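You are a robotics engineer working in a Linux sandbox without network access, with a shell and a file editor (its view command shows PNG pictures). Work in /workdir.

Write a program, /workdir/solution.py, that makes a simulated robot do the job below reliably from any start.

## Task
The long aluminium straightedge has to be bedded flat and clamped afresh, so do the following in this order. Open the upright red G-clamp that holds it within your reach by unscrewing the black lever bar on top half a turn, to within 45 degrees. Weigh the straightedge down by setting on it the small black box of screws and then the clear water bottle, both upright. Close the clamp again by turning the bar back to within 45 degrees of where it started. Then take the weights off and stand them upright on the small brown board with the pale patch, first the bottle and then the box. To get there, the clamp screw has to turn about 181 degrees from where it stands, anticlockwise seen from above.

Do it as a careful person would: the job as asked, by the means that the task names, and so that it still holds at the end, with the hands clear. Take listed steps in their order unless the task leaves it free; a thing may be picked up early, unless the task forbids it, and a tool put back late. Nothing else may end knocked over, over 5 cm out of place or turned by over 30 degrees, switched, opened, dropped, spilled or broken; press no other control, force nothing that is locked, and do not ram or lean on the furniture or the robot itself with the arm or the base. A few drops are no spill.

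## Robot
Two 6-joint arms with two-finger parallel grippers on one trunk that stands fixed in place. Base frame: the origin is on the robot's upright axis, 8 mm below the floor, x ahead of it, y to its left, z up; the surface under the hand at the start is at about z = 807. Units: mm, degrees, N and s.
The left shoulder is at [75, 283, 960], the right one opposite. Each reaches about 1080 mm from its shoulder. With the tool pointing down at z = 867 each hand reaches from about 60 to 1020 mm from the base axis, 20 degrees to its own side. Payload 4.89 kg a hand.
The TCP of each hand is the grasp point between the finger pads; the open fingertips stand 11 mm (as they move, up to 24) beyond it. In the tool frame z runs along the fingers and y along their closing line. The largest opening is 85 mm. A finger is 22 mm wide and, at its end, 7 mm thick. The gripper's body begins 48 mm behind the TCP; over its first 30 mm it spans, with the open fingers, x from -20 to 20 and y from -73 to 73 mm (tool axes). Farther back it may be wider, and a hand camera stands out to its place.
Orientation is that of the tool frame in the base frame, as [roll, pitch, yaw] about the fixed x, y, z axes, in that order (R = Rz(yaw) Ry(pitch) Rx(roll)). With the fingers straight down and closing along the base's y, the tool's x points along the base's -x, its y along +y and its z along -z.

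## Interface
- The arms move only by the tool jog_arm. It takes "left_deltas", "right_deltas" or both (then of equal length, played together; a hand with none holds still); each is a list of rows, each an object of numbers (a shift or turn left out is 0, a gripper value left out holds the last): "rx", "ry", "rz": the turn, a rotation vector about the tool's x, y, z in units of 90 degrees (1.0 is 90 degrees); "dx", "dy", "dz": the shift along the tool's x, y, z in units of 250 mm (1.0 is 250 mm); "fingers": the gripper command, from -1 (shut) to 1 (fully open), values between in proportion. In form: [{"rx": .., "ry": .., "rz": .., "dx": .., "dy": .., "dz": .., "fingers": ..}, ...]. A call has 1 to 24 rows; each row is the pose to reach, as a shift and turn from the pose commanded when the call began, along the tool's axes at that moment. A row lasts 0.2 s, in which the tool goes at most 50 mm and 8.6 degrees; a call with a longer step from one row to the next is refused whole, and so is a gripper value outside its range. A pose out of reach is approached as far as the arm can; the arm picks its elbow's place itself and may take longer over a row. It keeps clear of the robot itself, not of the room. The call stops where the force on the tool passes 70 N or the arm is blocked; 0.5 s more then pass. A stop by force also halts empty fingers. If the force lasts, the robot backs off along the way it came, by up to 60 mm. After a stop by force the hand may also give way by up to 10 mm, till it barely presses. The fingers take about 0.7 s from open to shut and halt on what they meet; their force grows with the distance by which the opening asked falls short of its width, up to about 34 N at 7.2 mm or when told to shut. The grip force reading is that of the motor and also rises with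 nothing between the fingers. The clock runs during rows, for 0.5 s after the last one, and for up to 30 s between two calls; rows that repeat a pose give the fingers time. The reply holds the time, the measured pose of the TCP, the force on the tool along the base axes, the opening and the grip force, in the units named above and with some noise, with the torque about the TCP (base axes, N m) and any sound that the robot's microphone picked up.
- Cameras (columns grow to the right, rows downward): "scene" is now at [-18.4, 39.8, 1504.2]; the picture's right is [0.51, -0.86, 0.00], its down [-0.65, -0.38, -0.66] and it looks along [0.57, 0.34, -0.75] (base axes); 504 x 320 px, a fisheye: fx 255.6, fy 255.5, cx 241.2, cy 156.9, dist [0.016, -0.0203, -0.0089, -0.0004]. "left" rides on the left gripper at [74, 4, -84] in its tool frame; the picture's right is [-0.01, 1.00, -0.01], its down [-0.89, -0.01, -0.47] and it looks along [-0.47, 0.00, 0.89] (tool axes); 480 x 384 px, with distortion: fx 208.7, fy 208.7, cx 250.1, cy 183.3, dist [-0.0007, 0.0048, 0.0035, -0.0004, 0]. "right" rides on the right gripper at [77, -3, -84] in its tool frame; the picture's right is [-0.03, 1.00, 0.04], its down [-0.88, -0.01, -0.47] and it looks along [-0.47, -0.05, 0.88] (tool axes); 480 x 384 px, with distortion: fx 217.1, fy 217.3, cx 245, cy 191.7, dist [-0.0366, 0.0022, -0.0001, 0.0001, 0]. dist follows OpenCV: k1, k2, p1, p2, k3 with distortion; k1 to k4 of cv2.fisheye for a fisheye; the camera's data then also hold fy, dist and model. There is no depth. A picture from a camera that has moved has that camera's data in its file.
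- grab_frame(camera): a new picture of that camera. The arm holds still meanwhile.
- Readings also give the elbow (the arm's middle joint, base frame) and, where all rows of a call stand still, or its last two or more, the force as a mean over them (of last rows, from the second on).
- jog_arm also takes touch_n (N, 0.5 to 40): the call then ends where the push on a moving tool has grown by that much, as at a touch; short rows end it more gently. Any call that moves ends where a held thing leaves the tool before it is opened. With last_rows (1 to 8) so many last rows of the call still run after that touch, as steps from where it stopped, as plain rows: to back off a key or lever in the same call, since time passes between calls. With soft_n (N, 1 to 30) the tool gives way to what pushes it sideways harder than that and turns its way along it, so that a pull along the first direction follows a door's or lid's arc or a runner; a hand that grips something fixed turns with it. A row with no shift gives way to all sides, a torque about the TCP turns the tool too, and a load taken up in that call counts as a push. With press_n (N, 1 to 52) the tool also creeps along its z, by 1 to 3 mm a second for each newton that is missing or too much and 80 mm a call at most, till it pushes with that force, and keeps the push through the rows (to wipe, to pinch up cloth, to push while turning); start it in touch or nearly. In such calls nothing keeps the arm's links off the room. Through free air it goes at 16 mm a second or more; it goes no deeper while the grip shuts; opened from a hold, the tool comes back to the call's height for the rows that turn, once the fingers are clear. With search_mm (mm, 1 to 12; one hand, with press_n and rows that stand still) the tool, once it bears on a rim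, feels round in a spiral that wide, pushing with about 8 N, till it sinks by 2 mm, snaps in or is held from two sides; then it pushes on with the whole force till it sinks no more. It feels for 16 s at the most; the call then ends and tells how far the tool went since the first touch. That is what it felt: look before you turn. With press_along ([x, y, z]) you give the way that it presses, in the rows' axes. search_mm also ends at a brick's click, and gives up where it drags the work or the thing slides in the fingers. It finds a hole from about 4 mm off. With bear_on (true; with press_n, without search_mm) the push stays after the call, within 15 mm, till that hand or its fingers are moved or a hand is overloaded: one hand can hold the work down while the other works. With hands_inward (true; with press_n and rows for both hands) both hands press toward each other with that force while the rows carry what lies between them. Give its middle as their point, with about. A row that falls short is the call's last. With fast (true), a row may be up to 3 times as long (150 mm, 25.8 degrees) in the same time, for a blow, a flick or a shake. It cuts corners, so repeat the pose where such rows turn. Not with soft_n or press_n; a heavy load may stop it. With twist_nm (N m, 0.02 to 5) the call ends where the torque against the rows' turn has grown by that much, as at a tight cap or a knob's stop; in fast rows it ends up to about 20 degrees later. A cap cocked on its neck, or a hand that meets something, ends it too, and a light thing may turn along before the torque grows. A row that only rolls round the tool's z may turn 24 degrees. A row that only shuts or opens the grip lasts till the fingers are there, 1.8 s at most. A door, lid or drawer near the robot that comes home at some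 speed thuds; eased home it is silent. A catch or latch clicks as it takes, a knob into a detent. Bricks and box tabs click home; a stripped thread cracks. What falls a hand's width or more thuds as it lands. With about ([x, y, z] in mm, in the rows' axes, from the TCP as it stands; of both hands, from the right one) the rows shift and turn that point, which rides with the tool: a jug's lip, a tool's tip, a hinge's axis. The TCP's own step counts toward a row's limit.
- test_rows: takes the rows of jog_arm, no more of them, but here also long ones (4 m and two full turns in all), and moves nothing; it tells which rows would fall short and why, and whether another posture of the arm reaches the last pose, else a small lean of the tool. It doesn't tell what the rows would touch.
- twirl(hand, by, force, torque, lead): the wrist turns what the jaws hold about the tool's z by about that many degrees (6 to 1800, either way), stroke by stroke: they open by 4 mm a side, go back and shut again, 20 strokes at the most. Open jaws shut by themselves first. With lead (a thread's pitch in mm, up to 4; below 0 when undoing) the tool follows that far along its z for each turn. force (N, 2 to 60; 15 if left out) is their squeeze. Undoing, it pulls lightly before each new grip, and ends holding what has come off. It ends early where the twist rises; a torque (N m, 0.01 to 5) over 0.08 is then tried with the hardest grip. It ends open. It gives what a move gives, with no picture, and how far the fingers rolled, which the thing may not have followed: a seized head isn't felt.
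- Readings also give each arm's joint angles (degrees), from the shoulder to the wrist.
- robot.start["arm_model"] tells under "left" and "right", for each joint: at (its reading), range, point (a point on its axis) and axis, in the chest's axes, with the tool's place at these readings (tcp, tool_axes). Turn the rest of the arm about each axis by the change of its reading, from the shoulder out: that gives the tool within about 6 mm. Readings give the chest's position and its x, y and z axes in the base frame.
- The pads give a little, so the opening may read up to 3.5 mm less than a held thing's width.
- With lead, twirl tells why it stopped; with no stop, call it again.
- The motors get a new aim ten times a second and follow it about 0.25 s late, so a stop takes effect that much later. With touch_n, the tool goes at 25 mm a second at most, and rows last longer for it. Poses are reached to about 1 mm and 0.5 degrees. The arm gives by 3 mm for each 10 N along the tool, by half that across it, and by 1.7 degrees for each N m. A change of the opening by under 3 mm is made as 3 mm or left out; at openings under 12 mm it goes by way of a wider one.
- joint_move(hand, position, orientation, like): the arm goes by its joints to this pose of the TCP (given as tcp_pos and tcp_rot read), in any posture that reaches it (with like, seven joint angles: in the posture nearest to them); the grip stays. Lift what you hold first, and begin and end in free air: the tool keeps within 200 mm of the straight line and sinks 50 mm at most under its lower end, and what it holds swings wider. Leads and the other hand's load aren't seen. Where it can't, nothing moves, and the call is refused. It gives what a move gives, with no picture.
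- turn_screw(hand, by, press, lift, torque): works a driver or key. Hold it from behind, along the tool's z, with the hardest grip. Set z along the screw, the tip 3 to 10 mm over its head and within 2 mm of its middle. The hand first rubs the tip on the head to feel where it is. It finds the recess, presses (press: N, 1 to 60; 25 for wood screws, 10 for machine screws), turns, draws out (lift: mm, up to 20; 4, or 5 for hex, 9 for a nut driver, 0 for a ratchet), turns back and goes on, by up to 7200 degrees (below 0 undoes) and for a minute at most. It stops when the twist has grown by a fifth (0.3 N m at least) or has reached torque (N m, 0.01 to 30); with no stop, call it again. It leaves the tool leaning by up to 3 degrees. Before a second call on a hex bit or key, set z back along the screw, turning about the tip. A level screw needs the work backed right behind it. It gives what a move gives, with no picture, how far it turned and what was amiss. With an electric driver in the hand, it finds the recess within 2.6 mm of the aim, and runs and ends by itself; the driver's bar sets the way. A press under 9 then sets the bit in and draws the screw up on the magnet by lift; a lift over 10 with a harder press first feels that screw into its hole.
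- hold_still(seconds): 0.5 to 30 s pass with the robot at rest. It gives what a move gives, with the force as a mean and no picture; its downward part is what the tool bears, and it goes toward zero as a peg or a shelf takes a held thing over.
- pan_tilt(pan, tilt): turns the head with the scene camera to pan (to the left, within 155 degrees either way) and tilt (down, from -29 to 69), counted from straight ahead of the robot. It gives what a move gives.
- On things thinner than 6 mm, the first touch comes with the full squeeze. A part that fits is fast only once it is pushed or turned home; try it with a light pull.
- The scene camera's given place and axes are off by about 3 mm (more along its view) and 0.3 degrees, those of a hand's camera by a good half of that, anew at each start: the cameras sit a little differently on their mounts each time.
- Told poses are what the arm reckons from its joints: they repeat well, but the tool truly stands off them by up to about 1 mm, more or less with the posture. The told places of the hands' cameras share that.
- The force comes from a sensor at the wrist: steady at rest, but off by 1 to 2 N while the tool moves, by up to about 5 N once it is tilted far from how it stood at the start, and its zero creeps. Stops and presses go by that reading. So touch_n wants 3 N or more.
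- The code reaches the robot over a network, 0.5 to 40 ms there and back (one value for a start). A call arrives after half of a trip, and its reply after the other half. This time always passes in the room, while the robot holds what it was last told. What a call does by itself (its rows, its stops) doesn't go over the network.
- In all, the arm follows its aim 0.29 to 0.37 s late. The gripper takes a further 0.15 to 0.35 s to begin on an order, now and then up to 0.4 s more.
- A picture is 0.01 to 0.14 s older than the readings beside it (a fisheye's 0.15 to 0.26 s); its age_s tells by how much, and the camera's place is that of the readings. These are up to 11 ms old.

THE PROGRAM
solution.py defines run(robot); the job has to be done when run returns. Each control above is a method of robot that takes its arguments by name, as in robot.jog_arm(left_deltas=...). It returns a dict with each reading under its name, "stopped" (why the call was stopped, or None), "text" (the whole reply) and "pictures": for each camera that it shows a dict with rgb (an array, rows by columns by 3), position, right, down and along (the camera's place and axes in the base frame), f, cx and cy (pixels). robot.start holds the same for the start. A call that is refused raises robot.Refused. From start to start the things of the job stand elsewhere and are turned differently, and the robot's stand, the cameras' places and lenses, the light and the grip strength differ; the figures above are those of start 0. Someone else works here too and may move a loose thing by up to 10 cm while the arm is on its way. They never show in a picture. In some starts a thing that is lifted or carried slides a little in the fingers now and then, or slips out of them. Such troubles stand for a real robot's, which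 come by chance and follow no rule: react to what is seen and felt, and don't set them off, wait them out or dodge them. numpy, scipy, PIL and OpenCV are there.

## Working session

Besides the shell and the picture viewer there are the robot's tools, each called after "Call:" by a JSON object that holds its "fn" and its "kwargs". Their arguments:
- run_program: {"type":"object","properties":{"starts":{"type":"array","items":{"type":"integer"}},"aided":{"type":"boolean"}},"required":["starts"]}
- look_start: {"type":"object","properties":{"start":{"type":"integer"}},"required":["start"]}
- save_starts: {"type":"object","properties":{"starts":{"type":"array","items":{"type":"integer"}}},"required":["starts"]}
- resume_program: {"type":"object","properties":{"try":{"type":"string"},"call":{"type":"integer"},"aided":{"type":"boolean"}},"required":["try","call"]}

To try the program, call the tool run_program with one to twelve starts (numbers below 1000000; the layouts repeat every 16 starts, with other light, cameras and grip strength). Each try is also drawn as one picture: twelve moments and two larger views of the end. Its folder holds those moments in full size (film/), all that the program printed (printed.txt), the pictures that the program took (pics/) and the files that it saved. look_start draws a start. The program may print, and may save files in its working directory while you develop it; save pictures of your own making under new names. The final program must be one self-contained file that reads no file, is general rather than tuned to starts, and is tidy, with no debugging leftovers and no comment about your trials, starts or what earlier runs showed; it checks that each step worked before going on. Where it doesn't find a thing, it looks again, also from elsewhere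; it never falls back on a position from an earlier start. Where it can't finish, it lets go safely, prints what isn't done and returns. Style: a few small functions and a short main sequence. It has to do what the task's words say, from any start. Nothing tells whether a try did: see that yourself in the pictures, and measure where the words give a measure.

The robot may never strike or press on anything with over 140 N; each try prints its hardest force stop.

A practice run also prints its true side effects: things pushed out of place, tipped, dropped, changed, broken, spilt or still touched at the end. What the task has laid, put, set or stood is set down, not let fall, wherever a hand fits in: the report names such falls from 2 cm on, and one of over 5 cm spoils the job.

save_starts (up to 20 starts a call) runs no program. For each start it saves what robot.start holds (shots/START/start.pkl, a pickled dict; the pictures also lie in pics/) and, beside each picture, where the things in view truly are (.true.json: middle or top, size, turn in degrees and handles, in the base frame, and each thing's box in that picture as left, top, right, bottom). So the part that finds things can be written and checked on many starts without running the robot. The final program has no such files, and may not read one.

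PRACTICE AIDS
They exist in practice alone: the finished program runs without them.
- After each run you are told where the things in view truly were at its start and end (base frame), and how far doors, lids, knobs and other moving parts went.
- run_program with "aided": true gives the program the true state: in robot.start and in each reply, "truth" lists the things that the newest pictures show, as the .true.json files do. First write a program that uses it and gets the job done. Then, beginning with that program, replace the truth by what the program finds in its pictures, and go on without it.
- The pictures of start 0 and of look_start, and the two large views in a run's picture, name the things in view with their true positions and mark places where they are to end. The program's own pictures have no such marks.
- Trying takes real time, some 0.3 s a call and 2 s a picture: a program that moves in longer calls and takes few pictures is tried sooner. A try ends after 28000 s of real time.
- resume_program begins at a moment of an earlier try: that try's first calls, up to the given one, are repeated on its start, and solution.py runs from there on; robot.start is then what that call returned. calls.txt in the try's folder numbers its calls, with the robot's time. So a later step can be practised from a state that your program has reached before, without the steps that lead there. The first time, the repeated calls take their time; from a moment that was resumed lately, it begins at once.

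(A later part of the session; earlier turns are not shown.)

```bash
cd /workdir && cmp solution.py dev/final.py && wc -l solution.py && ls runs | tail -15 && cat runs/015_start412807/printed.txt && cat runs/015_start412807/calls.txt | cut -c1-170 | head -300
```

```text
722 solution.py
014_start2013
014_start2014
014_start2015
015_start120004
015_start256005
015_start304006
015_start412807
015_start48000
015_start51201
015_start528008
015_start640009
015_start73602
015_start777610
015_start912011
015_start91203
1 1.2 s pan_tilt
2 3.2 s jog_arm
3 5.9 s jog_arm
4 7.0 s hold_still
5 7.0 s grab_frame
6 7.0 s grab_frame
7 7.1 s grab_frame
8 19.5 s pan_tilt
9 20.6 s hold_still
10 23.9 s jog_arm
11 24.0 s grab_frame
12 24.0 s grab_frame
13 24.0 s grab_frame
14 25.9 s jog_arm
15 29.4 s jog_arm
16 32.9 s jog_arm
17 36.2 s jog_arm
18 38.3 s jog_arm
19 40.0 s jog_arm
20 41.7 s jog_arm
21 43.4 s jog_arm
22 45.0 s jog_arm
23 46.7 s jog_arm
24 46.8 s grab_frame
25 46.8 s grab_frame
26 46.8 s grab_frame
27 48.8 s jog_arm
28 50.5 s jog_arm
29 52.1 s jog_arm
30 53.8 s jog_arm
31 55.5 s jog_arm
32 55.5 s grab_frame
33 55.6 s grab_frame
34 55.6 s grab_frame
35 57.6 s jog_arm
36 57.7 s grab_frame
37 57.7 s grab_frame
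38 57.8 s grab_frame
39 59.5 s jog_arm
40 61.0 s jog_arm
41 62.5 s jog_arm
42 67.1 s jog_arm
43 67.2 s grab_frame
44 67.3 s grab_frame
45 67.3 s grab_frame
46 68.9 s pan_tilt
47 72.2 s jog_arm
48 73.2 s hold_still
49 74.2 s pan_tilt
50 75.3 s hold_still
51 75.3 s grab_frame
52 75.4 s grab_frame
53 75.4 s grab_frame
54 78.3 s pan_tilt
55 79.4 s hold_still
56 83.6 s jog_arm
57 83.6 s grab_frame
58 83.7 s grab_frame
59 83.7 s grab_frame
60 86.5 s jog_arm
61 86.6 s grab_frame
62 86.6 s grab_frame
63 86.7 s grab_frame
64 89.5 s jog_arm
65 93.7 s jog_arm
66 95.2 s jog_arm
67 97.5 s jog_arm
68 100.7 s jog_arm
69 103.9 s jog_arm
70 107.2 s jog_arm
71 110.5 s jog_arm
72 113.9 s jog_arm
73 115.8 s jog_arm
74 117.3 s jog_arm
75 119.8 s jog_arm
76 120.8 s pan_tilt
77 123.7 s jog_arm
78 127.8 s jog_arm
79 128.8 s hold_still
80 128.9 s grab_frame
81 128.9 s grab_frame
82 128.9 s grab_frame
83 131.8 s pan_tilt
84 132.9 s hold_still
85 138.4 s jog_arm
86 138.4 s grab_frame
87 138.5 s grab_frame
88 138.5 s grab_frame
89 140.9 s pan_tilt
90 145.2 s jog_arm
91 146.2 s hold_still
92 146.2 s grab_frame
93 146.3 s grab_frame
94 146.3 s grab_frame
95 149.2 s pan_tilt
96 150.2 s hold_still
97 155.7 s jog_arm
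98 155.8 s grab_frame
99 155.8 s grab_frame
100 155.9 s grab_frame
101 158.2 s pan_tilt
102 162.4 s jog_arm
103 163.5 s hold_still
104 163.5 s grab_frame
105 163.6 s grab_frame
106 163.6 s grab_frame
107 166.5 s pan_tilt
108 167.5 s hold_still
109 172.8 s jog_arm
110 172.9 s grab_frame
111 172.9 s grab_frame
112 172.9 s grab_frame
113 176.0 s jog_arm
114 176.0 s grab_frame
115 176.1 s grab_frame
116 176.1 s grab_frame
117 178.9 s jog_arm
118 179.0 s grab_frame
119 179.0 s grab_frame
120 179.1 s grab_frame
121 181.9 s jog_arm
122 186.2 s jog_arm
123 187.7 s jog_arm
124 190.0 s jog_arm
125 193.2 s jog_arm
126 196.4 s jog_arm
127 199.5 s jog_arm
128 202.1 s jog_arm
129 203.4 s jog_arm
130 205.9 s jog_arm
131 206.9 s pan_tilt
132 211.4 s jog_arm
133 212.4 s hold_still
134 212.5 s grab_frame
135 212.5 s grab_frame
136 212.6 s grab_frame
137 215.4 s pan_tilt
138 216.5 s hold_still
139 219.8 s jog_arm
140 219.8 s grab_frame
141 219.9 s grab_frame
142 219.9 s grab_frame
143 221.7 s jog_arm
144 225.6 s jog_arm
145 229.0 s jog_arm
146 230.4 s jog_arm
147 232.1 s jog_arm
148 233.8 s jog_arm
149 235.4 s jog_arm
150 237.1 s jog_arm
151 238.8 s jog_arm
152 238.9 s grab_frame
153 238.9 s grab_frame
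154 238.9 s grab_frame
155 240.9 s jog_arm
156 242.6 s jog_arm
157 244.2 s jog_arm
158 245.9 s jog_arm
159 247.6 s jog_arm
160 247.6 s grab_frame
161 247.7 s grab_frame
162 247.7 s grab_frame
163 249.6 s jog_arm
164 251.3 s jog_arm
165 251.4 s grab_frame
166 251.4 s grab_frame
167 251.5 s grab_frame
168 254.5 s jog_arm
169 255.9 s jog_arm
170 257.4 s jog_arm
171 261.5 s jog_arm
172 265.6 s jog_arm
173 265.7 s grab_frame
174 265.7 s grab_frame
175 265.8 s grab_frame
176 267.4 s pan_tilt
177 270.7 s jog_arm
178 271.7 s hold_still
179 272.7 s pan_tilt
180 274.2 s jog_arm
181 275.3 s hold_still
182 275.3 s grab_frame
183 275.4 s grab_frame
184 275.4 s grab_frame
185 278.3 s pan_tilt
186 279.4 s hold_still
187 284.0 s jog_arm
188 284.1 s grab_frame
189 284.1 s grab_frame
190 284.1 s grab_frame
191 287.1 s jog_arm
192 287.1 s grab_frame
193 287.2 s grab_frame
194 287.2 s grab_frame
195 290.0 s jog_arm
196 290.0 s grab_frame
197 290.1 s grab_frame
198 290.1 s grab_frame
199 292.8 s jog_arm
200 297.1 s jog_arm
201 298.6 s jog_arm
202 301.1 s jog_arm
203 304.9 s jog_arm
204 308.7 s jog_arm
205 312.4 s jog_arm
206 316.2 s jog_arm
207 316.2 s grab_frame
208 316.2 s grab_frame
209 316.3 s grab_frame
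210 321.0 s jog_arm
211 322.6 s jog_arm
212 324.0 s jog_arm
213 326.5 s jog_arm
214 327.5 s pan_tilt
215 332.0 s jog_arm
216 333.1 s hold_still
217 333.1 s grab_frame
218 333.1 s grab_frame
219 333.2 s grab_frame
220 336.1 s pan_tilt
221 337.6 s jog_arm
222 338.6 s hold_still
223 343.4 s jog_arm
224 343.4 s grab_frame
225 343.5 s grab_frame
226 343.5 s grab_frame
227 346.2 s jog_arm
228 346.2 s grab_frame
229 346.3 s grab_frame
230 346.3 s grab_frame
231 349.1 s jog_arm
232 353.4 s jog_arm
233 354.6 s jog_arm
234 357.1 s jog_arm
235 359.3 s jog_arm
236 360.8 s jog_arm
237 363.3 s jog_arm
238 364.3 s pan_tilt
239 368.6 s jog_arm
240 369.6 s hold_still
241 369.7 s grab_frame
242 369.7 s grab_frame
243 369.7 s grab_frame
244 372.3 s pan_tilt
245 373.8 s jog_arm
246 374.8 s hold_still
247 379.6 s jog_arm
248 379.6 s grab_frame
249 379.7 s grab_frame
250 379.7 s grab_frame
251 382.2 s jog_arm
252 382.3 s grab_frame
253 382.3 s grab_frame
254 382.3 s grab_frame
255 384.9 s jog_arm
256 389.1 s jog_arm
257 390.8 s jog_arm
258 393.3 s jog_arm
259 396.4 s jog_arm
260 399.5 s jog_arm
261 402.7 s jog_arm
262 405.8 s jog_arm
263 405.9 s grab_frame
264 405.9 s grab_frame
265 405.9 s grab_frame
266 410.6 s jog_arm
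267 412.2 s jog_arm
268 413.6 s jog_arm
269 416.1 s jog_arm
270 417.2 s pan_tilt
271 421.4 s jog_arm
272 422.5 s hold_still
273 422.5 s grab_frame
274 422.6 s grab_frame
275 422.6 s grab_frame
276 425.1 s pan_tilt
277 426.2 s hold_still
```

View /workdir/runs/015_start412807/film.png

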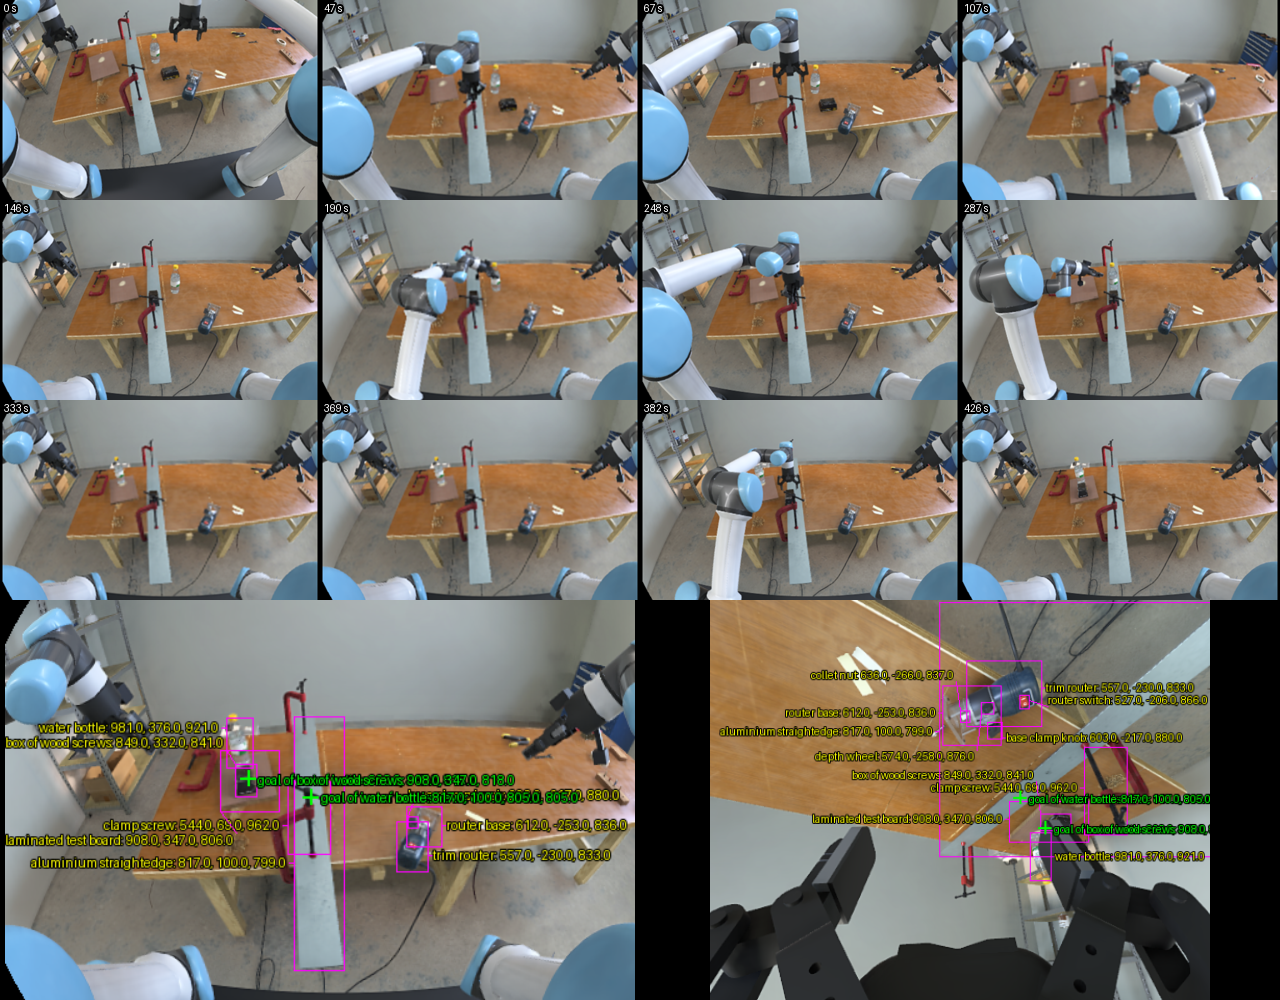

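```bash
cd /workdir && sed -n 1,370p solution.py
```

```text
"""Bed the straightedge flat and clamp it afresh.

Units are mm, degrees and N in the base frame. A tool pose is [x, y, z, yaw, tilt]: the fingers close on a
level line and lean by tilt from straight down toward yaw. A thing's pose is [x, y, z, yaw]; the clamp's is
that of its hub and frame, followed by the bar's yaw and by how far its pad stands aside of the hub.
"""
from itertools import product
from typing import NamedTuple

import cv2
import numpy as np
from scipy.spatial.transform import Rotation

HALF_TURN = 181
ATTEMPTS = 8
OPEN = 85
UP = np.array([0.0, 0.0, 1.0])
YAW, TILT, BAR_YAW = 3, 4, 4


class Failed(Exception):
    """A step of the job can't be done."""


# ---------------------------------------------------------------- geometry

def heading(yaw):
    angle = np.radians(yaw)
    return np.stack([np.cos(angle), np.sin(angle), np.zeros_like(angle)], -1)


def bearing(vector):
    return np.degrees(np.arctan2(vector[..., 1], vector[..., 0]))


def wrap(angle, period=360):
    return (angle + period / 2) % period - period / 2


def norm(vector):
    return np.sqrt(np.einsum("...i,...i", vector, vector))


def around(reach, step):
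    return step * np.arange(-(reach // step), reach // step + 1)


def grid(*axes):
    return np.stack(np.meshgrid(*axes, indexing="ij"), -1).reshape(-1, len(axes)).astype(float)


def placed(points, at, yaw):
    """Points of a thing's own frame, in the base frame."""
    x, y, z = np.transpose(points)[..., None]
    return at[..., None, :3] + x * heading(yaw)[..., None, :] + y * heading(yaw + 90)[..., None, :] + z * UP


def within(points, pose, half_length, half_width):
    """Which points lie over the rectangle about a pose."""
    offset = points[..., :3] - pose[:3]
    return (abs(offset @ heading(pose[YAW])) < half_length) & (abs(offset @ heading(pose[YAW] + 90)) < half_width)


def tool_axes(pose):
    ahead, tilt = heading(pose[..., YAW]), np.radians(pose[..., TILT, None])
    y, z = heading(pose[..., YAW] + 90), ahead * np.sin(tilt) - UP * np.cos(tilt)
    return np.stack([np.cross(y, z), y, z], -1)


def shifted(pose, by):
    pose = np.array(pose, float)
    pose[..., :3] += by
    return pose


def backed(pose, by):
    return shifted(pose, -by * tool_axes(pose)[..., 2])


def through(*poses, steps):
    return np.concatenate([np.linspace(a, b, steps) for a, b in zip(poses, poses[1:])])


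# ---------------------------------------------------------------- what the things look like

# Weights on log red, green and blue by which a part stands out. A PLAIN part is of any one even colour.
BLACK, CARTON, RED, STEEL = (-2, 0, 0), (-3, 0, 1), (3, -3, 0), (-2, 0, 2.5)
YELLOW, PALE, PLAIN = (0.5, 1.5, -1.5), (0, 4, 0), None
SHADE_AND_HUES = np.float32([[2, 12, 0], [2, -12, 6], [2, 0, -6]])
RULE_THICKNESS, BOARD_THICKNESS, HUB_HEIGHT = 6, 18, 240


class Part(NamedTuple):
    """A convex wire frame, thickened by radius, that turns with one angle of its thing's pose."""
    corners: np.ndarray
    edges: list
    tint: tuple
    radius: float = 0
    weight: float = 1
    probes: int = 4
    angle: int = YAW


def rod(start, end, radius, tint, **options):
    return Part(np.array([start, end], float), [(0, 1)], tint, radius, **options)


def block(levels, tint, ahead=0, **options):
    """A stack of rectangles, each given as length, width and height."""
    corners = [(ahead + a * length / 2, b * width / 2, height)
               for length, width, height in levels for a, b in ((1, 1), (-1, 1), (-1, -1), (1, -1))]
    edges = [(i, i - i % 4 + (i + 1) % 4) for i in range(len(corners))]
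    return Part(np.array(corners), edges + [(i, i + 4) for i in range(len(corners) - 4)], tint, **options)


class Model(NamedTuple):
    parts: list
    spacing: tuple   # of the first guesses at each number of the pose
    enough: float    # the match from which the thing counts as seen
    bulk: list = ()  # balls (x, y, z, radius) that the arms keep clear of


MODELS = {
    "straightedge": Model(
        [block([(800, 100, 0)], STEEL, probes=40)._replace(edges=[(0, 1), (2, 3)])], (0, 16, 16, 3), 0.35),
    "clamp": Model(
        [rod((end * 12, 0, 0), (end * 56, 0, 0), 4, BLACK, probes=6, angle=BAR_YAW) for end in (-1, 1)]
        + [rod((0, 0, 8), (0, 0, -8), 8.5, BLACK, weight=0.5), rod((0, 0, -90), (0, 0, -220), 6, BLACK),
           rod((0, 0, -48), (0, 0, -76), 13, RED, weight=0.5), rod((0, 0, -230), (0, 0, -238), 10, RED, weight=0.5),
           rod((22, 0, -59), (75, 0, -59), 10, RED), rod((91, 0, -85), (91, 0, -230), 12, RED)],
        (12, 12, 8, 24, 24, 6, 6), 0.35,
        [(0, 0, -depth, 20) for depth in range(0, 241, 30)] + [(*50 * heading(a), 20) for a in range(0, 360, 30)]
        + [(45, 0, -60, 28)] + [(90, 0, -depth, 28) for depth in range(70, 241, 40)]),
    "router": Model(
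        [block([(14, 24, 73)], RED, ahead=-38, weight=2, probes=2), rod((-55, 0, 38), (15, 0, 38), 36, BLACK),
         rod((-55, 0, 38), (75, 0, 38), 33, STEEL, weight=2)],
        (14, 14, 4, 20), 0.35, [(ahead, 0, 35, 52) for ahead in (-40, 25, 90)]),
    "board": Model(
        [block([(300, 200, 0)], PLAIN, probes=10), block([(30, 20, 0)], PALE, ahead=57, radius=13, weight=0.3)],
        (22, 22, 2, 15), 0.38),
    "box": Model(
        [block([(107, 64, 0), (107, 64, 27), (93, 53, 52)], CARTON), block([(92, 52, 52)], BLACK, weight=0.3)],
        (16, 16, 2, 36), 0.29, [(ahead, 0, 20, 46) for ahead in (-25, 25)]),
    "bottle": Model(
        [block([(20, 20, 207), (20, 20, 215)], YELLOW, radius=4, weight=2), rod((0, 0, 55), (0, 0, 112), 32, STEEL)],
        (12, 12, 4, 0), 0.28, [(0, 0, 30, 36), (0, 0, 75, 36), (0, 0, 120, 36), (0, 0, 165, 28), (0, 0, 207, 22)]),
}


# ---------------------------------------------------------------- finding them in pictures

class View:
    """A picture in log colours, blanked where the given balls are in the way."""

    def __init__(self, picture, hidden):
        self.picture, self.hidden, self.at = picture, hidden, np.array(picture["position"], float)
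        self.axes = np.array([picture[axis] for axis in ("right", "down", "along")], float)
        self.colours = np.log(cv2.GaussianBlur(np.float32(picture["rgb"]), (0, 0), 0.7) + 10)
        depths = (hidden[:, :3] - self.at) @ self.axes[2]
        for u, v, depth, radius in zip(*self.pixels(hidden[:, :3]), depths, hidden[:, 3]):
            if depth > 1.5 * radius:
                cv2.circle(self.colours, (int(u), int(v)), int(picture["f"] * radius / depth), (np.nan,) * 3, -1)

    def pixels(self, points):
        lens, k = self.picture, np.float32(self.picture["dist"])
        x, y, z = np.float32(np.tensordot(self.axes, points - self.at, (1, -1)))
        x, y = x / np.maximum(z, 1), y / np.maximum(z, 1)
        r2 = x * x + y * y + 1e-9
        if lens["model"] == "fisheye":
            angle = np.arctan(np.sqrt(r2))
            gain = angle / np.sqrt(r2) * np.polyval(np.float32([*k[3::-1], 1]), angle ** 2)
            x, y = x * gain, y * gain
        else:
            r2 = np.minimum(r2, 3)
            gain = 1 + r2 * (k[0] + r2 * (k[1] + r2 * k[4])) + 2 * (k[2] * y + k[3] * x) * (r2 < 3)
            x, y = x * gain + k[3] * r2, y * gain + k[2] * r2
        return np.float32(lens["f"] * x + lens["cx"] - 0.5), np.float32(lens["fy"] * y + lens["cy"] - 0.5)

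    def colour(self, points):
        u, v = self.pixels(points.reshape(len(points), -1, 3))
        return cv2.remap(self.colours, u, v, cv2.INTER_LINEAR, borderValue=(np.nan,) * 3).reshape(points.shape)


def outline(view, part, corners, gap):
    """How well a part stands out, gap to either side of its outline, and how much of that is in view.

    Both count for more in a nearer view.
    """
    start, end = corners[:, np.transpose(part.edges)].swapaxes(0, 1)
    points = start[:, :, None] + (end - start)[:, :, None] * (np.arange(part.probes)[:, None] + 0.5) / part.probes
    distance = norm((start + end) / 2 - view.at)
    gap = np.maximum(gap, 1.5 * distance / view.picture["f"])
    across = np.cross(end - start, start - view.at)
    contrasts, lengths = [], []
    for side in (1, -1):
        outward = side * across / (norm(across)[..., None] + 1e-9)
        beyond = outward @ (corners - view.at).swapaxes(1, 2)
        lengths.append((beyond.max(-1) < 1e-3) * norm(across) / distance)
        inward = np.maximum(part.radius - gap, beyond.min(-1) / 2)

        def colour(offset):
            return view.colour(points + (offset[..., None] * outward)[:, :, None])
        inside, outside = colour(inward), colour(part.radius + gap)
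        if part.tint is PLAIN:
            edge, uneven = (norm((other - inside) @ SHADE_AND_HUES) for other in (outside, colour(2.5 * inward)))
            contrasts.append(np.minimum(edge, 1.5) - np.minimum(uneven, 1.5))
        else:
            contrasts.append((inside - outside) @ np.float32(part.tint))
    contrast, length = np.tanh(np.hstack(contrasts)), np.hstack(lengths)
    shares = (np.mean([np.nan_to_num(contrast), np.isfinite(contrast)], -1) * length).sum(-1) / length.sum(-1)
    return shares * 700 / np.maximum(distance.mean(-1), 200)


def match(model, views, poses, gap):
    """How well the pictures bear out each pose of a thing, from about 0 to 1."""
    sums = 0
    for part in model.parts:
        corners = placed(part.corners, poses, poses[:, part.angle])
        if poses.shape[1] > 5:
            corners[..., :2] -= poses[:, None, 5:] * part.corners[:, 2:] / HUB_HEIGHT
        sums = sums + part.weight * sum(outline(view, part, corners, gap) for view in views)
    contrast, in_view = sums / sum(part.weight for part in model.parts)
    return contrast / (in_view + 0.5)


def fit(model, views, poses, spread=1.0):
    """Refine the best of the guessed poses in ever smaller random steps; gives the pose and its match."""
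    random = np.random.default_rng(0)
    for scale in np.geomspace(spread, 0.04, 14):
        batches = np.array_split(poses, len(poses) // 1000 + 1)
        marks = np.concatenate([match(model, views, batch, scale * model.spacing[1]) for batch in batches])
        best = poses[np.argsort(-marks)[:12]]
        poses = np.vstack([best, *best + random.normal(0, scale / 2, (16, *best.shape)) * model.spacing])
    return best[0], marks.max()


# ---------------------------------------------------------------- the arms

class Hand:
    def __init__(self, robot, side):
        self.robot, self.side, self.reply = robot, side, robot.start
        self.inward = -1 if side == "left" else 1
        self.base = np.add(robot.start["chest position"], robot.start["arm_model"][side]["point"][0])

    def read(self, name):
        return np.array(self.reply[f"{self.side}_{name}"], float)

    @property
    def axes(self):
        return Rotation.from_euler("xyz", self.read("tcp_rot"), degrees=True).as_matrix()

    @property
    def pose(self):
        at, axes = self.read("tcp_pos"), self.axes
        yaw = self.toward(at) + wrap(bearing(axes[:, 1]) - 90 - self.toward(at))
        return np.r_[at, yaw, np.degrees(np.arctan2(axes[:, 2] @ heading(yaw), -axes[2, 2]))]

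    def toward(self, pose):
        return bearing(pose[..., :3] - self.base)

    def jog(self, rows, **options):
        self.reply = self.robot.jog_arm(**{f"{self.side}_deltas": rows}, **options)
        return not self.reply["stopped"]

    def move(self, goal, step=30.0, turn=5.0, **options):
        """Ease straight to a pose by about step mm and turn degrees a row; tells whether it got there unstopped."""
        rows = max(3.0, norm((goal - self.pose)[:3]) / step, norm((goal - self.pose)[3:]) / turn)
        calls = int(np.ceil(rows / 23))
        times = np.r_[np.linspace(0, 1, int(np.ceil(rows / calls)) + 1)[1:], 1]
        for end in np.linspace(self.pose, goal, calls + 1)[1:]:
            poses = self.pose + np.outer(times ** 2 * (3 - 2 * times), end - self.pose)
            shifts = (poses - self.pose)[:, :3] @ self.axes / 250
            turns = Rotation.from_matrix(self.axes.T @ tool_axes(poses)).as_rotvec(degrees=True) / 90
            deltas = [dict(zip(("dx", "dy", "dz", "rx", "ry", "rz"), row)) for row in np.c_[shifts, turns].tolist()]
            if not self.jog(deltas, **options) or norm(end - self.pose) > 15:
                return False
        return True

    def fingers(self, opening):
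        self.jog([{"fingers": 2 * opening / OPEN - 1}])

    def holds(self, least, most):
        return least < self.read("width") < most and self.read("grip_force") > 5

    def body(self, poses):
        """Balls round the arm at each tool pose, and how far it then is from the ends of its reach."""
        at, (x, y, z) = poses[..., :3], np.moveaxis(tool_axes(poses), -1, 0)
        wrist = at - 242 * z
        aside = np.arcsin(134 / np.maximum(norm((wrist - self.base)[..., :2]), 135))
        swing = self.toward(wrist) - self.inward * np.degrees(aside)
        link = np.cross(z, heading(swing + 90))
        link, side = link / norm(link)[..., None], self.inward * heading(swing + 90)
        knuckle = wrist - 100 * link
        cuff = knuckle - 134 * side
        span = norm(cuff - self.base)
        out = (cuff - self.base) / span[..., None]
        lead = np.minimum((span ** 2 + 425 ** 2 - 392 ** 2) / (2 * span), 425)[..., None]
        elbow = self.base + lead * out + np.sqrt(425 ** 2 - lead ** 2) * np.cross(out, side) * self.inward
        balls = [(elbow + 138 * side, 70), (cuff - 25 * side, 48), (cuff + 65 * side, 42), (knuckle - 25 * link, 48),
                 (knuckle + 45 * link, 42), (wrist - 25 * z, 48), (at + 78 * x - 98 * z, 32)]
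        balls += [(cuff + (elbow - cuff) * share, 45) for share in (0.15, 0.3, 0.5, 0.75)]
        balls += [(elbow + (self.base - elbow) * share + 138 * side, 50) for share in (0.2, 0.35, 0.5, 0.7)]
        balls += [(at - back * z, 44) for back in (110, 155, 200)] + [(at + s * y - 60 * z, 24) for s in (-55, 0, 55)]
        spare = np.min([2 * (816 - span), span - 240, 2 * (165 - abs(poses[..., YAW] - swing))], 0)
        return np.stack([np.insert(centre, 3, radius, -1) for centre, radius in balls], -2), spare

    def shadow(self):
        """Balls round all of the arm that can hide things from a camera."""
        half = self.read("width") / 2
        fingers = np.array([(0, s * (half + out), z, radius) for s in (-1, 1)
                            for out, z, radius in ((6, 5, 11), (7, -10, 12), (10, -25, 14), (10, -42, 18))])
        fingers[:, :3] = self.read("tcp_pos") + fingers[:, :3] @ self.axes.T
        return np.vstack([self.body(self.pose)[0], fingers])

    def room(self, poses, obstacles):
        """The arm's least margin at each tool pose, to the obstacles and to the ends of its reach."""
        balls, spare = self.body(poses)
        gaps = norm(balls[..., None, :3] - obstacles[:, :3]) - balls[..., None, 3] - obstacles[:, 3]
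        return np.minimum(gaps.min((-1, -2), initial=np.inf), spare)

    def travel(self, goal, obstacles):
        """Go to a pose with empty fingers, straight if there is room, else over the top."""
        def above(pose, pull):
            return shifted(pose, UP * max(0, CRUISE_HEIGHT - pose[2]) - pull * heading(self.toward(pose)))
        start, routes = self.pose, [[goal]]
        for pull in (0, 70, 140):
            rise, sink = above(start, pull), above(goal, pull)
            routes += [[sink, goal], [rise, goal], [rise, sink, goal]]
        enough = min(50, *self.room(np.array([start, goal]), obstacles)) - 5
        for pose in max(routes, key=lambda route: min(enough, *self.room(through(start, *route, steps=20), obstacles))):
            if norm(pose - self.pose) > 2 and not self.move(pose):
                raise Failed(f"the {self.side} arm was stopped on its way")


# ---------------------------------------------------------------- keeping track of the bench

CRUISE_HEIGHT = 1160
LOOSE = ("board", "box", "bottle")
MIDDLE = np.array([800.0, 0.0])
# Head pan and tilt, left hand and right hand. The first is also where the hands wait.
LOOKOUTS = [((0, 42), (470, 400, 1230, -20, 18), (470, -400, 1230, 35, 28)),
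            ((15, 40), (620, 380, 1200, 10, 10), (620, -300, 1200, -5, 15)),
            ((-15, 40), (720, 450, 1200, -60, 25), (720, -420, 1200, 70, 25))]


class Bench:
    """The robot's two hands, and where the things were last seen."""

    def __init__(self, robot):
        self.robot, self.hands, self.seen = robot, [Hand(robot, "left"), Hand(robot, "right")], {}

    def obstacles(self, without=None):
        balls = [np.empty((0, 4))]
        for name, pose in self.seen.items():
            bulk = np.array(MODELS[name].bulk)
            if name != without and len(bulk):
                balls.append(np.c_[placed(bulk[:, :3], pose, pose[YAW]), bulk[:, 3]])
        return np.vstack(balls)

    def look(self):
        hidden = np.vstack([hand.shadow() for hand in self.hands])
        return [View(self.robot.grab_frame(camera=camera)["pictures"][camera], hidden)
                for camera in ("scene", "left", "right")]

    def stand_back(self, lookout=LOOKOUTS[0]):
        (pan, tilt), *poses = lookout
        self.robot.pan_tilt(pan=pan, tilt=tilt)
        for hand, pose in zip(self.hands, poses):
            hand.travel(np.array(pose, float), self.obstacles())
        self.robot.hold_still(seconds=0.5)
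```

```bash
cd /workdir && sed -n 370,722p solution.py; ls runs/015_start412807 runs/015_start412807/pics | head -150
```

```text
        self.robot.hold_still(seconds=0.5)

    def ground(self, points):
        """The height of what lies under each point: board, straightedge or table."""
        rule, board = self.seen["straightedge"], self.seen.get("board")
        rise = RULE_THICKNESS * within(points, rule, 600, 55)
        if board is not None:
            rise = np.maximum(rise, BOARD_THICKNESS * within(points, board, 150, 100))
        return rule[2] - RULE_THICKNESS + rise

    def guesses(self, name, centre, reach):
        """Poses that a thing may have within reach of a place."""
        _, step, _, turn = MODELS[name].spacing[:4]
        if name == "straightedge":
            return grid(MIDDLE[0], centre[1] + around(reach, step), (785, 810, 835), around(45, turn))
        rule = self.seen["straightedge"]
        if name == "clamp":
            along, across = np.arange(-450, 100, step), around(36, step)
            poses = grid(along, across, HUB_HEIGHT, around(180, turn), around(90, 30), 0, 0)
            return np.c_[placed(poses[:, :3], rule, rule[YAW]), poses[:, 3:]]
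        yaws = around(90 if name == "box" else 180, turn) if turn else 0
        poses = grid(centre[0] + around(min(reach, 420), step), centre[1] + around(reach, step), 0, yaws)
        poses[:, 2] = rule[2] - RULE_THICKNESS + BOARD_THICKNESS if name == "board" else self.ground(poses)
        others = self.obstacles(without=name) if name != "board" else np.empty((0, 4))
        return poses[(norm(poses[:, None, :3] + 30 * UP - others[:, :3]) > others[:, 3]).all(1)]

    def locate(self, name, views, guesses, spread=1.0):
        """Fit a thing to the views; the flat board only where nothing else hides it."""
        if name == "board":
            views = [View(view.picture, np.vstack([view.hidden, self.obstacles()])) for view in views]
        return fit(MODELS[name], views, guesses, spread)

    def note(self, name, pose, mark):
        """Keep a thing's pose if its match is good enough; tells whether it is."""
        if mark < MODELS[name].enough:
            return False
        self.seen[name] = pose
        if name in LOOSE:
            pose[2] = self.ground(pose)
        return True

    def note_held(self, name, hand):
        self.seen[name] = np.r_[hand.pose[:2], self.ground(hand.pose), hand.pose[YAW]]

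    def follow(self, name, views, least=0.0):
        """Look for a thing near its last place. It counts as moved only if another place matches clearly better."""
        if name not in self.seen:
            return False
        still = self.locate(name, views, np.tile(self.seen[name], (12, 1)), spread=0.3)
        moved = self.locate(name, views, self.guesses(name, self.seen[name], 130))
        pose, mark = moved if moved[1] > still[1] + 0.1 else still
        return mark >= least and self.note(name, pose, mark)

    def search(self, name, views):
        return self.follow(name, views) or self.note(name, *self.locate(name, views, self.guesses(name, MIDDLE, 700)))

    def find(self, *names):
        """Stand back and look for things, from other places too if need be. Only the router may be absent."""
        missing = list(names)
        for lookout in LOOKOUTS:
            self.stand_back(lookout)
            views = self.look()
            while missing and (self.search(missing[0], views) or missing[0] == "router"):
                missing.pop(0)
            if not missing:
                return self.stand_back()
        raise Failed(f"I can't see the {missing[0]} standing anywhere")

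    def glance(self, name):
        """Look again at a loose thing, noting if another has plainly been moved; tells whether it is in sight."""
        views = self.look()
        for other in LOOSE:
            before = self.seen[other]
            if other != name and self.follow(other, views, least=0.45) and norm((self.seen[other] - before)[:2]) < 45:
                self.seen[other] = before
        return self.follow(name, views)


# ---------------------------------------------------------------- the clamp

def screw_angle(bench):
    """The bar's turn against the frame, which swivels a little once the clamp is loose."""
    return bench.seen["clamp"][BAR_YAW] - bench.seen["clamp"][YAW]


def follow_clamp(bench, hubs, bar_yaws):
    """Look at the clamp again. Its pad stays put, but once loose it leans and its frame swivels."""
    clamp = bench.seen["clamp"]
    guesses = [np.r_[hub, clamp[YAW] + swivel, bar, clamp[:2] + clamp[5:] - hub[:2]]
               for hub in hubs for swivel in around(24, 8) for bar in bar_yaws]
    return bench.note("clamp", *bench.locate("clamp", bench.look(), np.array(guesses), spread=0.4))


def inspect_clamp(bench, hand):
    clamp = bench.seen["clamp"]
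    for aside in (0, 60, -60):
        hand.travel(np.r_[clamp[:3] + 85 * UP, bench.seen["straightedge"][YAW] + aside, 0], bench.obstacles())
        if follow_clamp(bench, clamp[:3] + grid(around(24, 6), around(24, 6), 0), clamp[BAR_YAW] + around(64, 8)):
            return
    raise Failed("I can't make out the clamp's bar")


def twist(hand, by):
    """Turn the pinched hub in short strokes, giving way sideways so that the loose clamp isn't dragged."""
    strokes = int(np.ceil(abs(by) / 20))
    for _ in range(strokes):
        push = hand.read("ft_force") * (1, 1, 0)
        dx, dy, _ = 0.2 * push * max(0, 1 - 2 / (norm(push) + 1e-6)) @ hand.axes / 250
        rows = [{"dx": dx * t, "dy": dy * t, "rz": -by / strokes / 90 * t} for t in (0.25, 0.5, 0.75, 1.0, 1.0)]
        if not (hand.holds(10, 30) and hand.jog(rows)):
            return False
    return True


def work_bar(bench, hand, goal):
    """Pinch the hub with the bar between the pads and turn it toward the goal angle."""
    clamp, way = bench.seen["clamp"], goal - screw_angle(bench)
    easy = hand.toward(clamp) - 0.45 * way
    grip = np.r_[clamp[:3] + 4 * UP, easy + wrap(clamp[BAR_YAW] - easy, 180), 0]
    hand.fingers(50)
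    try:
        if hand.move(backed(grip, 45)) and hand.move(grip, step=4, touch_n=6):
            hand.fingers(0)
            pads_yaw = clamp[BAR_YAW]
            for _ in range(4):
                by = np.clip(goal - screw_angle(bench), -100, 100)
                pads_yaw += by
                if not (by * np.sign(way) > 3 and twist(hand, by) and follow_clamp(
                        bench, hand.pose[:3] + grid(around(6, 3), around(6, 3), -4), pads_yaw + around(28, 4))):
                    break
    finally:
        hand.fingers(50)
        hand.move(backed(hand.pose, 85))
        hand.fingers(OPEN)


def turn_screw(bench, goal):
    hand = bench.hands[0]
    for _ in range(ATTEMPTS):
        inspect_clamp(bench, hand)
        if abs(goal - screw_angle(bench)) < 12:
            return bench.stand_back()
        work_bar(bench, hand, goal)
    raise Failed(f"the bar stays {abs(goal - screw_angle(bench)):.0f} degrees off")


# ---------------------------------------------------------------- the weights

CARRY_HEIGHT = 26
TIGHT = -10  # the least margin that will do, as the balls are larger than what they stand for


class Handling(NamedTuple):
    height: float   # of the grip above the foot
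    short: float    # of the grip before the middle
    tilts: tuple    # of the tool, the most natural first
    turns: tuple    # of the tool from straight outward
    looks: tuple    # distances from the grip at which to look again
    squeeze: float  # the opening asked
    widths: tuple   # the openings between which it is held


WEIGHTS = {"box": Handling(27, 0, (0, -20, -10, 10, 20, 30), (-180, 0, 180), (150, 70), 56, (59, 80)),
           "bottle": Handling(122, 3, (55, 62), range(-80, 81, 10), (260, 160, 85), 46, (48, 70))}


def hold(name, place, yaw, tilt):
    """The tool pose nearest to yaw that holds a weight standing at a place."""
    if name == "box":
        yaw += wrap(place[YAW] - yaw, 180)
    return np.r_[place[:3] + WEIGHTS[name].height * UP - WEIGHTS[name].short * heading(yaw), yaw, tilt]


def holds(hand, name, place, tilt):
    return [hold(name, place, hand.toward(place) + turn, tilt) for turn in WEIGHTS[name].turns]


def spots(bench, name, support):
    """Places for a weight on a support, each with a cost for being less apt."""
    at, yaw = bench.seen[support][:3], bench.seen[support][YAW]
    axis = heading(yaw)
    if support == "straightedge":
        best = (bench.seen["clamp"][:3] - at) @ axis + (180 if name == "box" else 350)
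        return [(np.r_[at + (best + off) * axis, yaw], 0.1 * abs(off)) for off in range(-40, 101, 20)]
    if name == "bottle":
        box = bench.seen["box"][:3]
        axis = axis * np.sign(axis @ (heading(bearing(at - box)) + 0.7 * heading(bench.hands[0].toward(at))))
        places = [(at + off * axis + aside * heading(yaw + 90), 0.3 * (80 - off) + 0.1 * abs(aside))
                  for off in (40, 60, 80) for aside in (-30, 0, 30)]
        return [(np.r_[place, yaw], cost + 0.3 * max(0, 270 - norm(place - box))) for place, cost in places]
    axis = axis * np.sign(axis @ (at - bench.seen["bottle"][:3]))
    return [(np.r_[at + off * axis, yaw + turn], 0.2 * abs(off - 55) + 0.05 * abs(wrap(turn, 90)))
            for off in (45, 60, 72) for turn in range(0, 180, 15)]


def stands_on(bench, name, support):
    return within(bench.seen[name], bench.seen[support], *((115, 60) if support == "board" else (400, 16)))


def carry_ends(grip, down):
    """The two ends of a carry that just clears the higher of the two surfaces."""
    height = np.maximum(grip[2], down[..., 2:3]) + CARRY_HEIGHT
    return [shifted(pose, (height - pose[..., 2:3]) * UP) for pose in np.broadcast_arrays(grip, down)]


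def plan_carry(bench, hand, name, support, grip):
    """The best set-down pose for a grip, as (merit, least margin on the way, pose)."""
    options = [(down, cost) for spot, cost in spots(bench, name, support)
               for down in holds(hand, name, spot, grip[TILT])]
    downs, costs = map(np.array, zip(*options))
    lifted, over = carry_ends(grip, downs)
    obstacles, path = bench.obstacles(without=name), np.linspace(lifted, over, 12)
    arm = hand.room(np.concatenate([path, np.linspace(downs, backed(downs, 90), 3)]), obstacles).min(0)
    bulk = np.array(MODELS[name].bulk)
    load = placed(bulk[:, :3] - WEIGHTS[name].height * UP, path, path[..., YAW])
    gaps = norm(load[..., None, :] - obstacles[:, :3]) - bulk[:, 3:] - obstacles[:, 3] + 20
    room = np.minimum(arm, gaps.min((0, 2, 3)))
    room = np.minimum(room, min(40, *hand.room(np.linspace(grip, backed(grip, 90), 3), obstacles)))
    merits = room - costs - 0.02 * abs(downs[:, YAW] - grip[YAW])
    return merits.max(), room[merits.argmax()], downs[merits.argmax()]


def plan_grip(bench, name, support, failures):
    """The nearer hand if it can, and the grip that leaves it the most room; after repeated failures, another grip."""
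    place, tilts = bench.seen[name], WEIGHTS[name].tilts
    hands = sorted(bench.hands, key=lambda hand: hand.inward * (place[1] + bench.seen[support][1]))
    for least, hand in product((0, TIGHT), hands):
        options = []
        for grip in (grip for tilt in tilts for grip in holds(hand, name, place, tilt)):
            merit, room, _ = plan_carry(bench, hand, name, support, grip)
            strain = 0.3 * abs(grip[TILT] - tilts[0]) + 0.05 * abs(grip[YAW] - hand.toward(place))
            if room > least:
                options.append((merit - strain, grip))
        if options:
            return hand, sorted(options, key=lambda option: -option[0])[failures // 2 % len(options)][1]
    raise Failed(f"neither hand has room to move the {name}")


def hover(bench, hand, grip, back):
    """Go to about so far behind a grip, or more above it where the arm has no room for that."""
    inward = -heading(hand.toward(grip))
    poses = np.array([shifted(backed(grip, back * share), back * (1 - share) * UP + pull * inward)
                      for share in (1, 0.7, 0.5) for pull in (0, 20, 40)])
    hand.travel(poses[np.minimum(hand.room(poses, bench.obstacles()), 20).argmax()], bench.obstacles())


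def approach(bench, hand, name, support, grip):
    """Close in on a weight by stages, looking at each; gives the corrected grip, or None if it no longer serves."""
    looks = WEIGHTS[name].looks
    for back in looks + 2 * looks[-1:]:
        hover(bench, hand, grip, back)
        if not bench.glance(name):
            return None
        before, grip = grip, hold(name, bench.seen[name], *grip[3:])
        if plan_carry(bench, hand, name, support, grip)[1] < TIGHT:
            return None
        if back == looks[-1] and norm(grip - before) < 15:
            return grip
    return None


def carry(hand, name, lifted, over):
    """Lift and carry in short, guarded legs. A weight that has slid down is taken to the nearer end instead."""
    width = hand.read("width")
    for leg, pose in enumerate(np.linspace(lifted, over, int(norm(over - lifted) // 70) + 2)):
        smooth = hand.move(pose, step=10, turn=4, touch_n=4) if leg else hand.move(pose, step=5)
        if not hand.holds(*WEIGHTS[name].widths):
            return False
        if not smooth or hand.read("width") < width - 3:
            nearer = min(lifted, over, key=lambda end: norm(end - hand.pose))
            if norm(nearer - hand.pose) > 10 and hand.move(shifted(hand.pose, 20 * UP), step=5):
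                hand.move(shifted(nearer, 20 * UP), step=10, turn=4, touch_n=4)
            return False
    return True


def set_down(bench, hand, name):
    """Lower what the hand may hold till it stands, let go and back off."""
    if hand.holds(*WEIGHTS[name].widths):
        drop = hand.pose[2] - WEIGHTS[name].height - bench.seen["straightedge"][2] + RULE_THICKNESS + 6
        hand.move(shifted(hand.pose, -drop * UP), step=1.5, touch_n=4)
    bench.note_held(name, hand)
    hand.fingers(OPEN)
    hand.move(backed(hand.pose, 90), step=12)


def deliver(bench, hand, name, support, grip):
    """Carry a held weight over its support, and on if that has been moved; where there is no room, take it back."""
    at = grip
    for _ in range(ATTEMPTS):
        aimed_at = bench.seen[support]
        _, room, down = plan_carry(bench, hand, name, support, at)
        if not carry(hand, name, *carry_ends(at, grip if room < TIGHT else down)) or room < TIGHT:
            return
        at = down
        bench.note_held(name, hand)
        if support in LOOSE:
            bench.follow(support, bench.look())
        if norm((bench.seen[support] - aimed_at)[:2]) < 15:
            return


def transfer(bench, name, support, failures):
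    """One try at moving a weight onto a support."""
    hand, grip = plan_grip(bench, name, support, failures)
    grip = approach(bench, hand, name, support, grip)
    if grip is None:
        return
    try:
        if hand.move(backed(grip, 70)) and hand.move(grip, step=5, touch_n=5):
            hand.fingers(WEIGHTS[name].squeeze)
            if hand.holds(*WEIGHTS[name].widths):
                deliver(bench, hand, name, support, grip)
    finally:
        set_down(bench, hand, name)


def put(bench, names, support):
    """See to it that the named weights stand upright on a support, in that order."""
    tried = []
    while True:
        bench.find("straightedge", "router", *LOOSE)
        name = next((name for name in names if not stands_on(bench, name, support)), None)
        if name is None:
            return
        if tried.count(name) == ATTEMPTS:
            raise Failed(f"I can't get the {name} onto the {support}")
        transfer(bench, name, support, tried.count(name))
        tried.append(name)


# ---------------------------------------------------------------- the job

def run(robot):
    bench = Bench(robot)
    to_do = ["open the clamp", "set the box and the bottle on the straightedge",
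             "close the clamp", "stand the bottle and the box on the board"]
    try:
        bench.find(*MODELS)
        closed = screw_angle(bench)
        turn_screw(bench, closed + HALF_TURN)
        to_do.pop(0)
        put(bench, ["box", "bottle"], "straightedge")
        to_do.pop(0)
        turn_screw(bench, closed)
        to_do.pop(0)
        put(bench, ["bottle", "box"], "board")
    except (Failed, robot.Refused) as trouble:
        print(f"Stopped: {trouble}. Not done: {'; '.join(to_do)}.")
        try:
            bench.stand_back()
        except (Failed, robot.Refused) as trouble:
            print(f"The hands are open but stay where they are: {trouble}.")
runs/015_start412807:
calls.txt
film
film.png
pics
printed.txt
solution.py

runs/015_start412807/pics:
000_left.json
000_left.png
000_right.json
000_right.png
000_scene.json
000_scene.png
006_scene.json
006_scene.png
007_left.json
007_left.png
008_right.json
008_right.png
013_scene.json
013_scene.png
014_left.json
014_left.png
015_right.json
015_right.png
030_scene.json
030_scene.png
031_left.json
031_left.png
032_right.json
032_right.png
039_scene.json
039_scene.png
040_left.json
040_left.png
041_right.json
041_right.png
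043_scene.json
043_scene.png
044_left.json
044_left.png
045_right.json
045_right.png
051_scene.json
051_scene.png
052_left.json
052_left.png
053_right.json
053_right.png
060_scene.json
060_scene.png
061_left.json
061_left.png
062_right.json
062_right.png
067_scene.json
067_scene.png
068_left.json
068_left.png
069_right.json
069_right.png
071_scene.json
071_scene.png
072_left.json
072_left.png
073_right.json
073_right.png
096_scene.json
096_scene.png
097_left.json
097_left.png
098_right.json
098_right.png
103_scene.json
103_scene.png
104_left.json
104_left.png
105_right.json
105_right.png
110_scene.json
110_scene.png
111_left.json
111_left.png
112_right.json
112_right.png
117_scene.json
117_scene.png
118_left.json
118_left.png
119_right.json
119_right.png
123_scene.json
123_scene.png
124_left.json
124_left.png
125_right.json
125_right.png
130_scene.json
130_scene.png
131_left.json
131_left.png
132_right.json
132_right.png
134_scene.json
134_scene.png
135_left.json
135_left.png
136_right.json
136_right.png
138_scene.json
138_scene.png
139_left.json
139_left.png
140_right.json
140_right.png
156_scene.json
156_scene.png
157_left.json
157_left.png
158_right.json
158_right.png
162_scene.json
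162_scene.png
163_left.json
163_left.png
164_right.json
164_right.png
175_scene.json
175_scene.png
176_left.json
176_left.png
177_right.json
177_right.png
183_scene.json
183_scene.png
184_left.json
184_left.png
185_right.json
185_right.png
188_scene.json
188_scene.png
189_left.json
189_left.png
190_right.json
190_right.png
197_scene.json
197_scene.png
198_left.json
```

```bash
cd /workdir && for d in runs/015_*; do python3 - "$d" <<'E'
import sys,re
d=sys.argv[1]
c=[l.split() for l in open(d+'/calls.txt')]
s=''.join({'pan_tilt':'P','jog_arm':'j','hold_still':'h','grab_frame':'g'}[x[3]] for x in c).replace('ggg','G')
s=re.sub(r'Pj*hGPj*h',' | ',s)
s=re.sub(r'j+',lambda m:str(len(m.group())),s)
print(d[9:],len(c),s)
E
done
```

```text
start120004 232  | 1G10G5G1G4GP1h | 1G1G11 | 1G1G1G11 | 1G9G5G2G5GP1h | 1G1G1G11G4 | 1G1G9G4 | 
start256005 229  | 1G10G5G4GP1h | 1G1G12 | 1G1G1G11 | 1G9G5G1G5GP1h | 1G1G1G11G4 | 1G1G8G4 | 
start304006 239  | 1G10G5G1G4GP1h | 2G1G12 | 1G1G1G12 | 1G9G5G2G1G5GP1h | 1G1G1G8G4 | 1G1G9G4 | 
start412807 277  | 1G10G5G1G4GP1h | 1G1G12 | 1G | 1G | 1G1G1G10 | 1G9G5G2G5GP1h | 1G1G1G8G4 | 1G1G7 | 1G1G8G4 | 
start48000 235  | 1G10G5G4GP1h | 1G1G13 | 1G1G1G12 | 1G9G5G2G1G5GP1h | 1G1G1G10G4 | 1G1G10G4 | 
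start51201 237  | 1G10G5G1G4GP1h | 1G1G12 | 1G1G1G12 | 1G9G5G2G1G5GP1h | 1G1G1G11G4 | 1G1G8G4 | 
start528008 233  | 1G10G5G1G4GP1h | 1G1G10 | 1G1G1G12 | 1G9G5G2G1G5GP1h | 1G1G1G9G4 | 1G1G9G4 | 
start640009 229  | 1G10G5G4GP1h | 1G1G11 | 1G1G1G12 | 1G9G5G2G5GP1h | 1G1G1G11G4 | 1G1G9G4 | 
start73602 237  | 1G10G5G2G4GP1h | 1G1G13 | 1G1G1G13 | 1G9G5G1G5GP1h | 1G1G1G11G4 | 1G1G10G4 | 
start777610 226  | 1G10G5G4GP1h | 2G1G11 | 1G1G1G12 | 1G9G5G2G5GP1h | 1G1G1G9G4 | 1G1G7G4 | 
start912011 241  | 1G10G5G1G4GP1h | 1G1G12 | 1G1G1G13 | 1G9G5G2G1G5GP1h | 1G1G1G12G4 | 1G1G10G4 | 
start91203 229  | 1G10G5G4GP1h | 1G1G13 | 1G1G1G10 | 1G9G5G2G5GP1h | 1G1G1G11G4 | 1G1G9G4 | 
```

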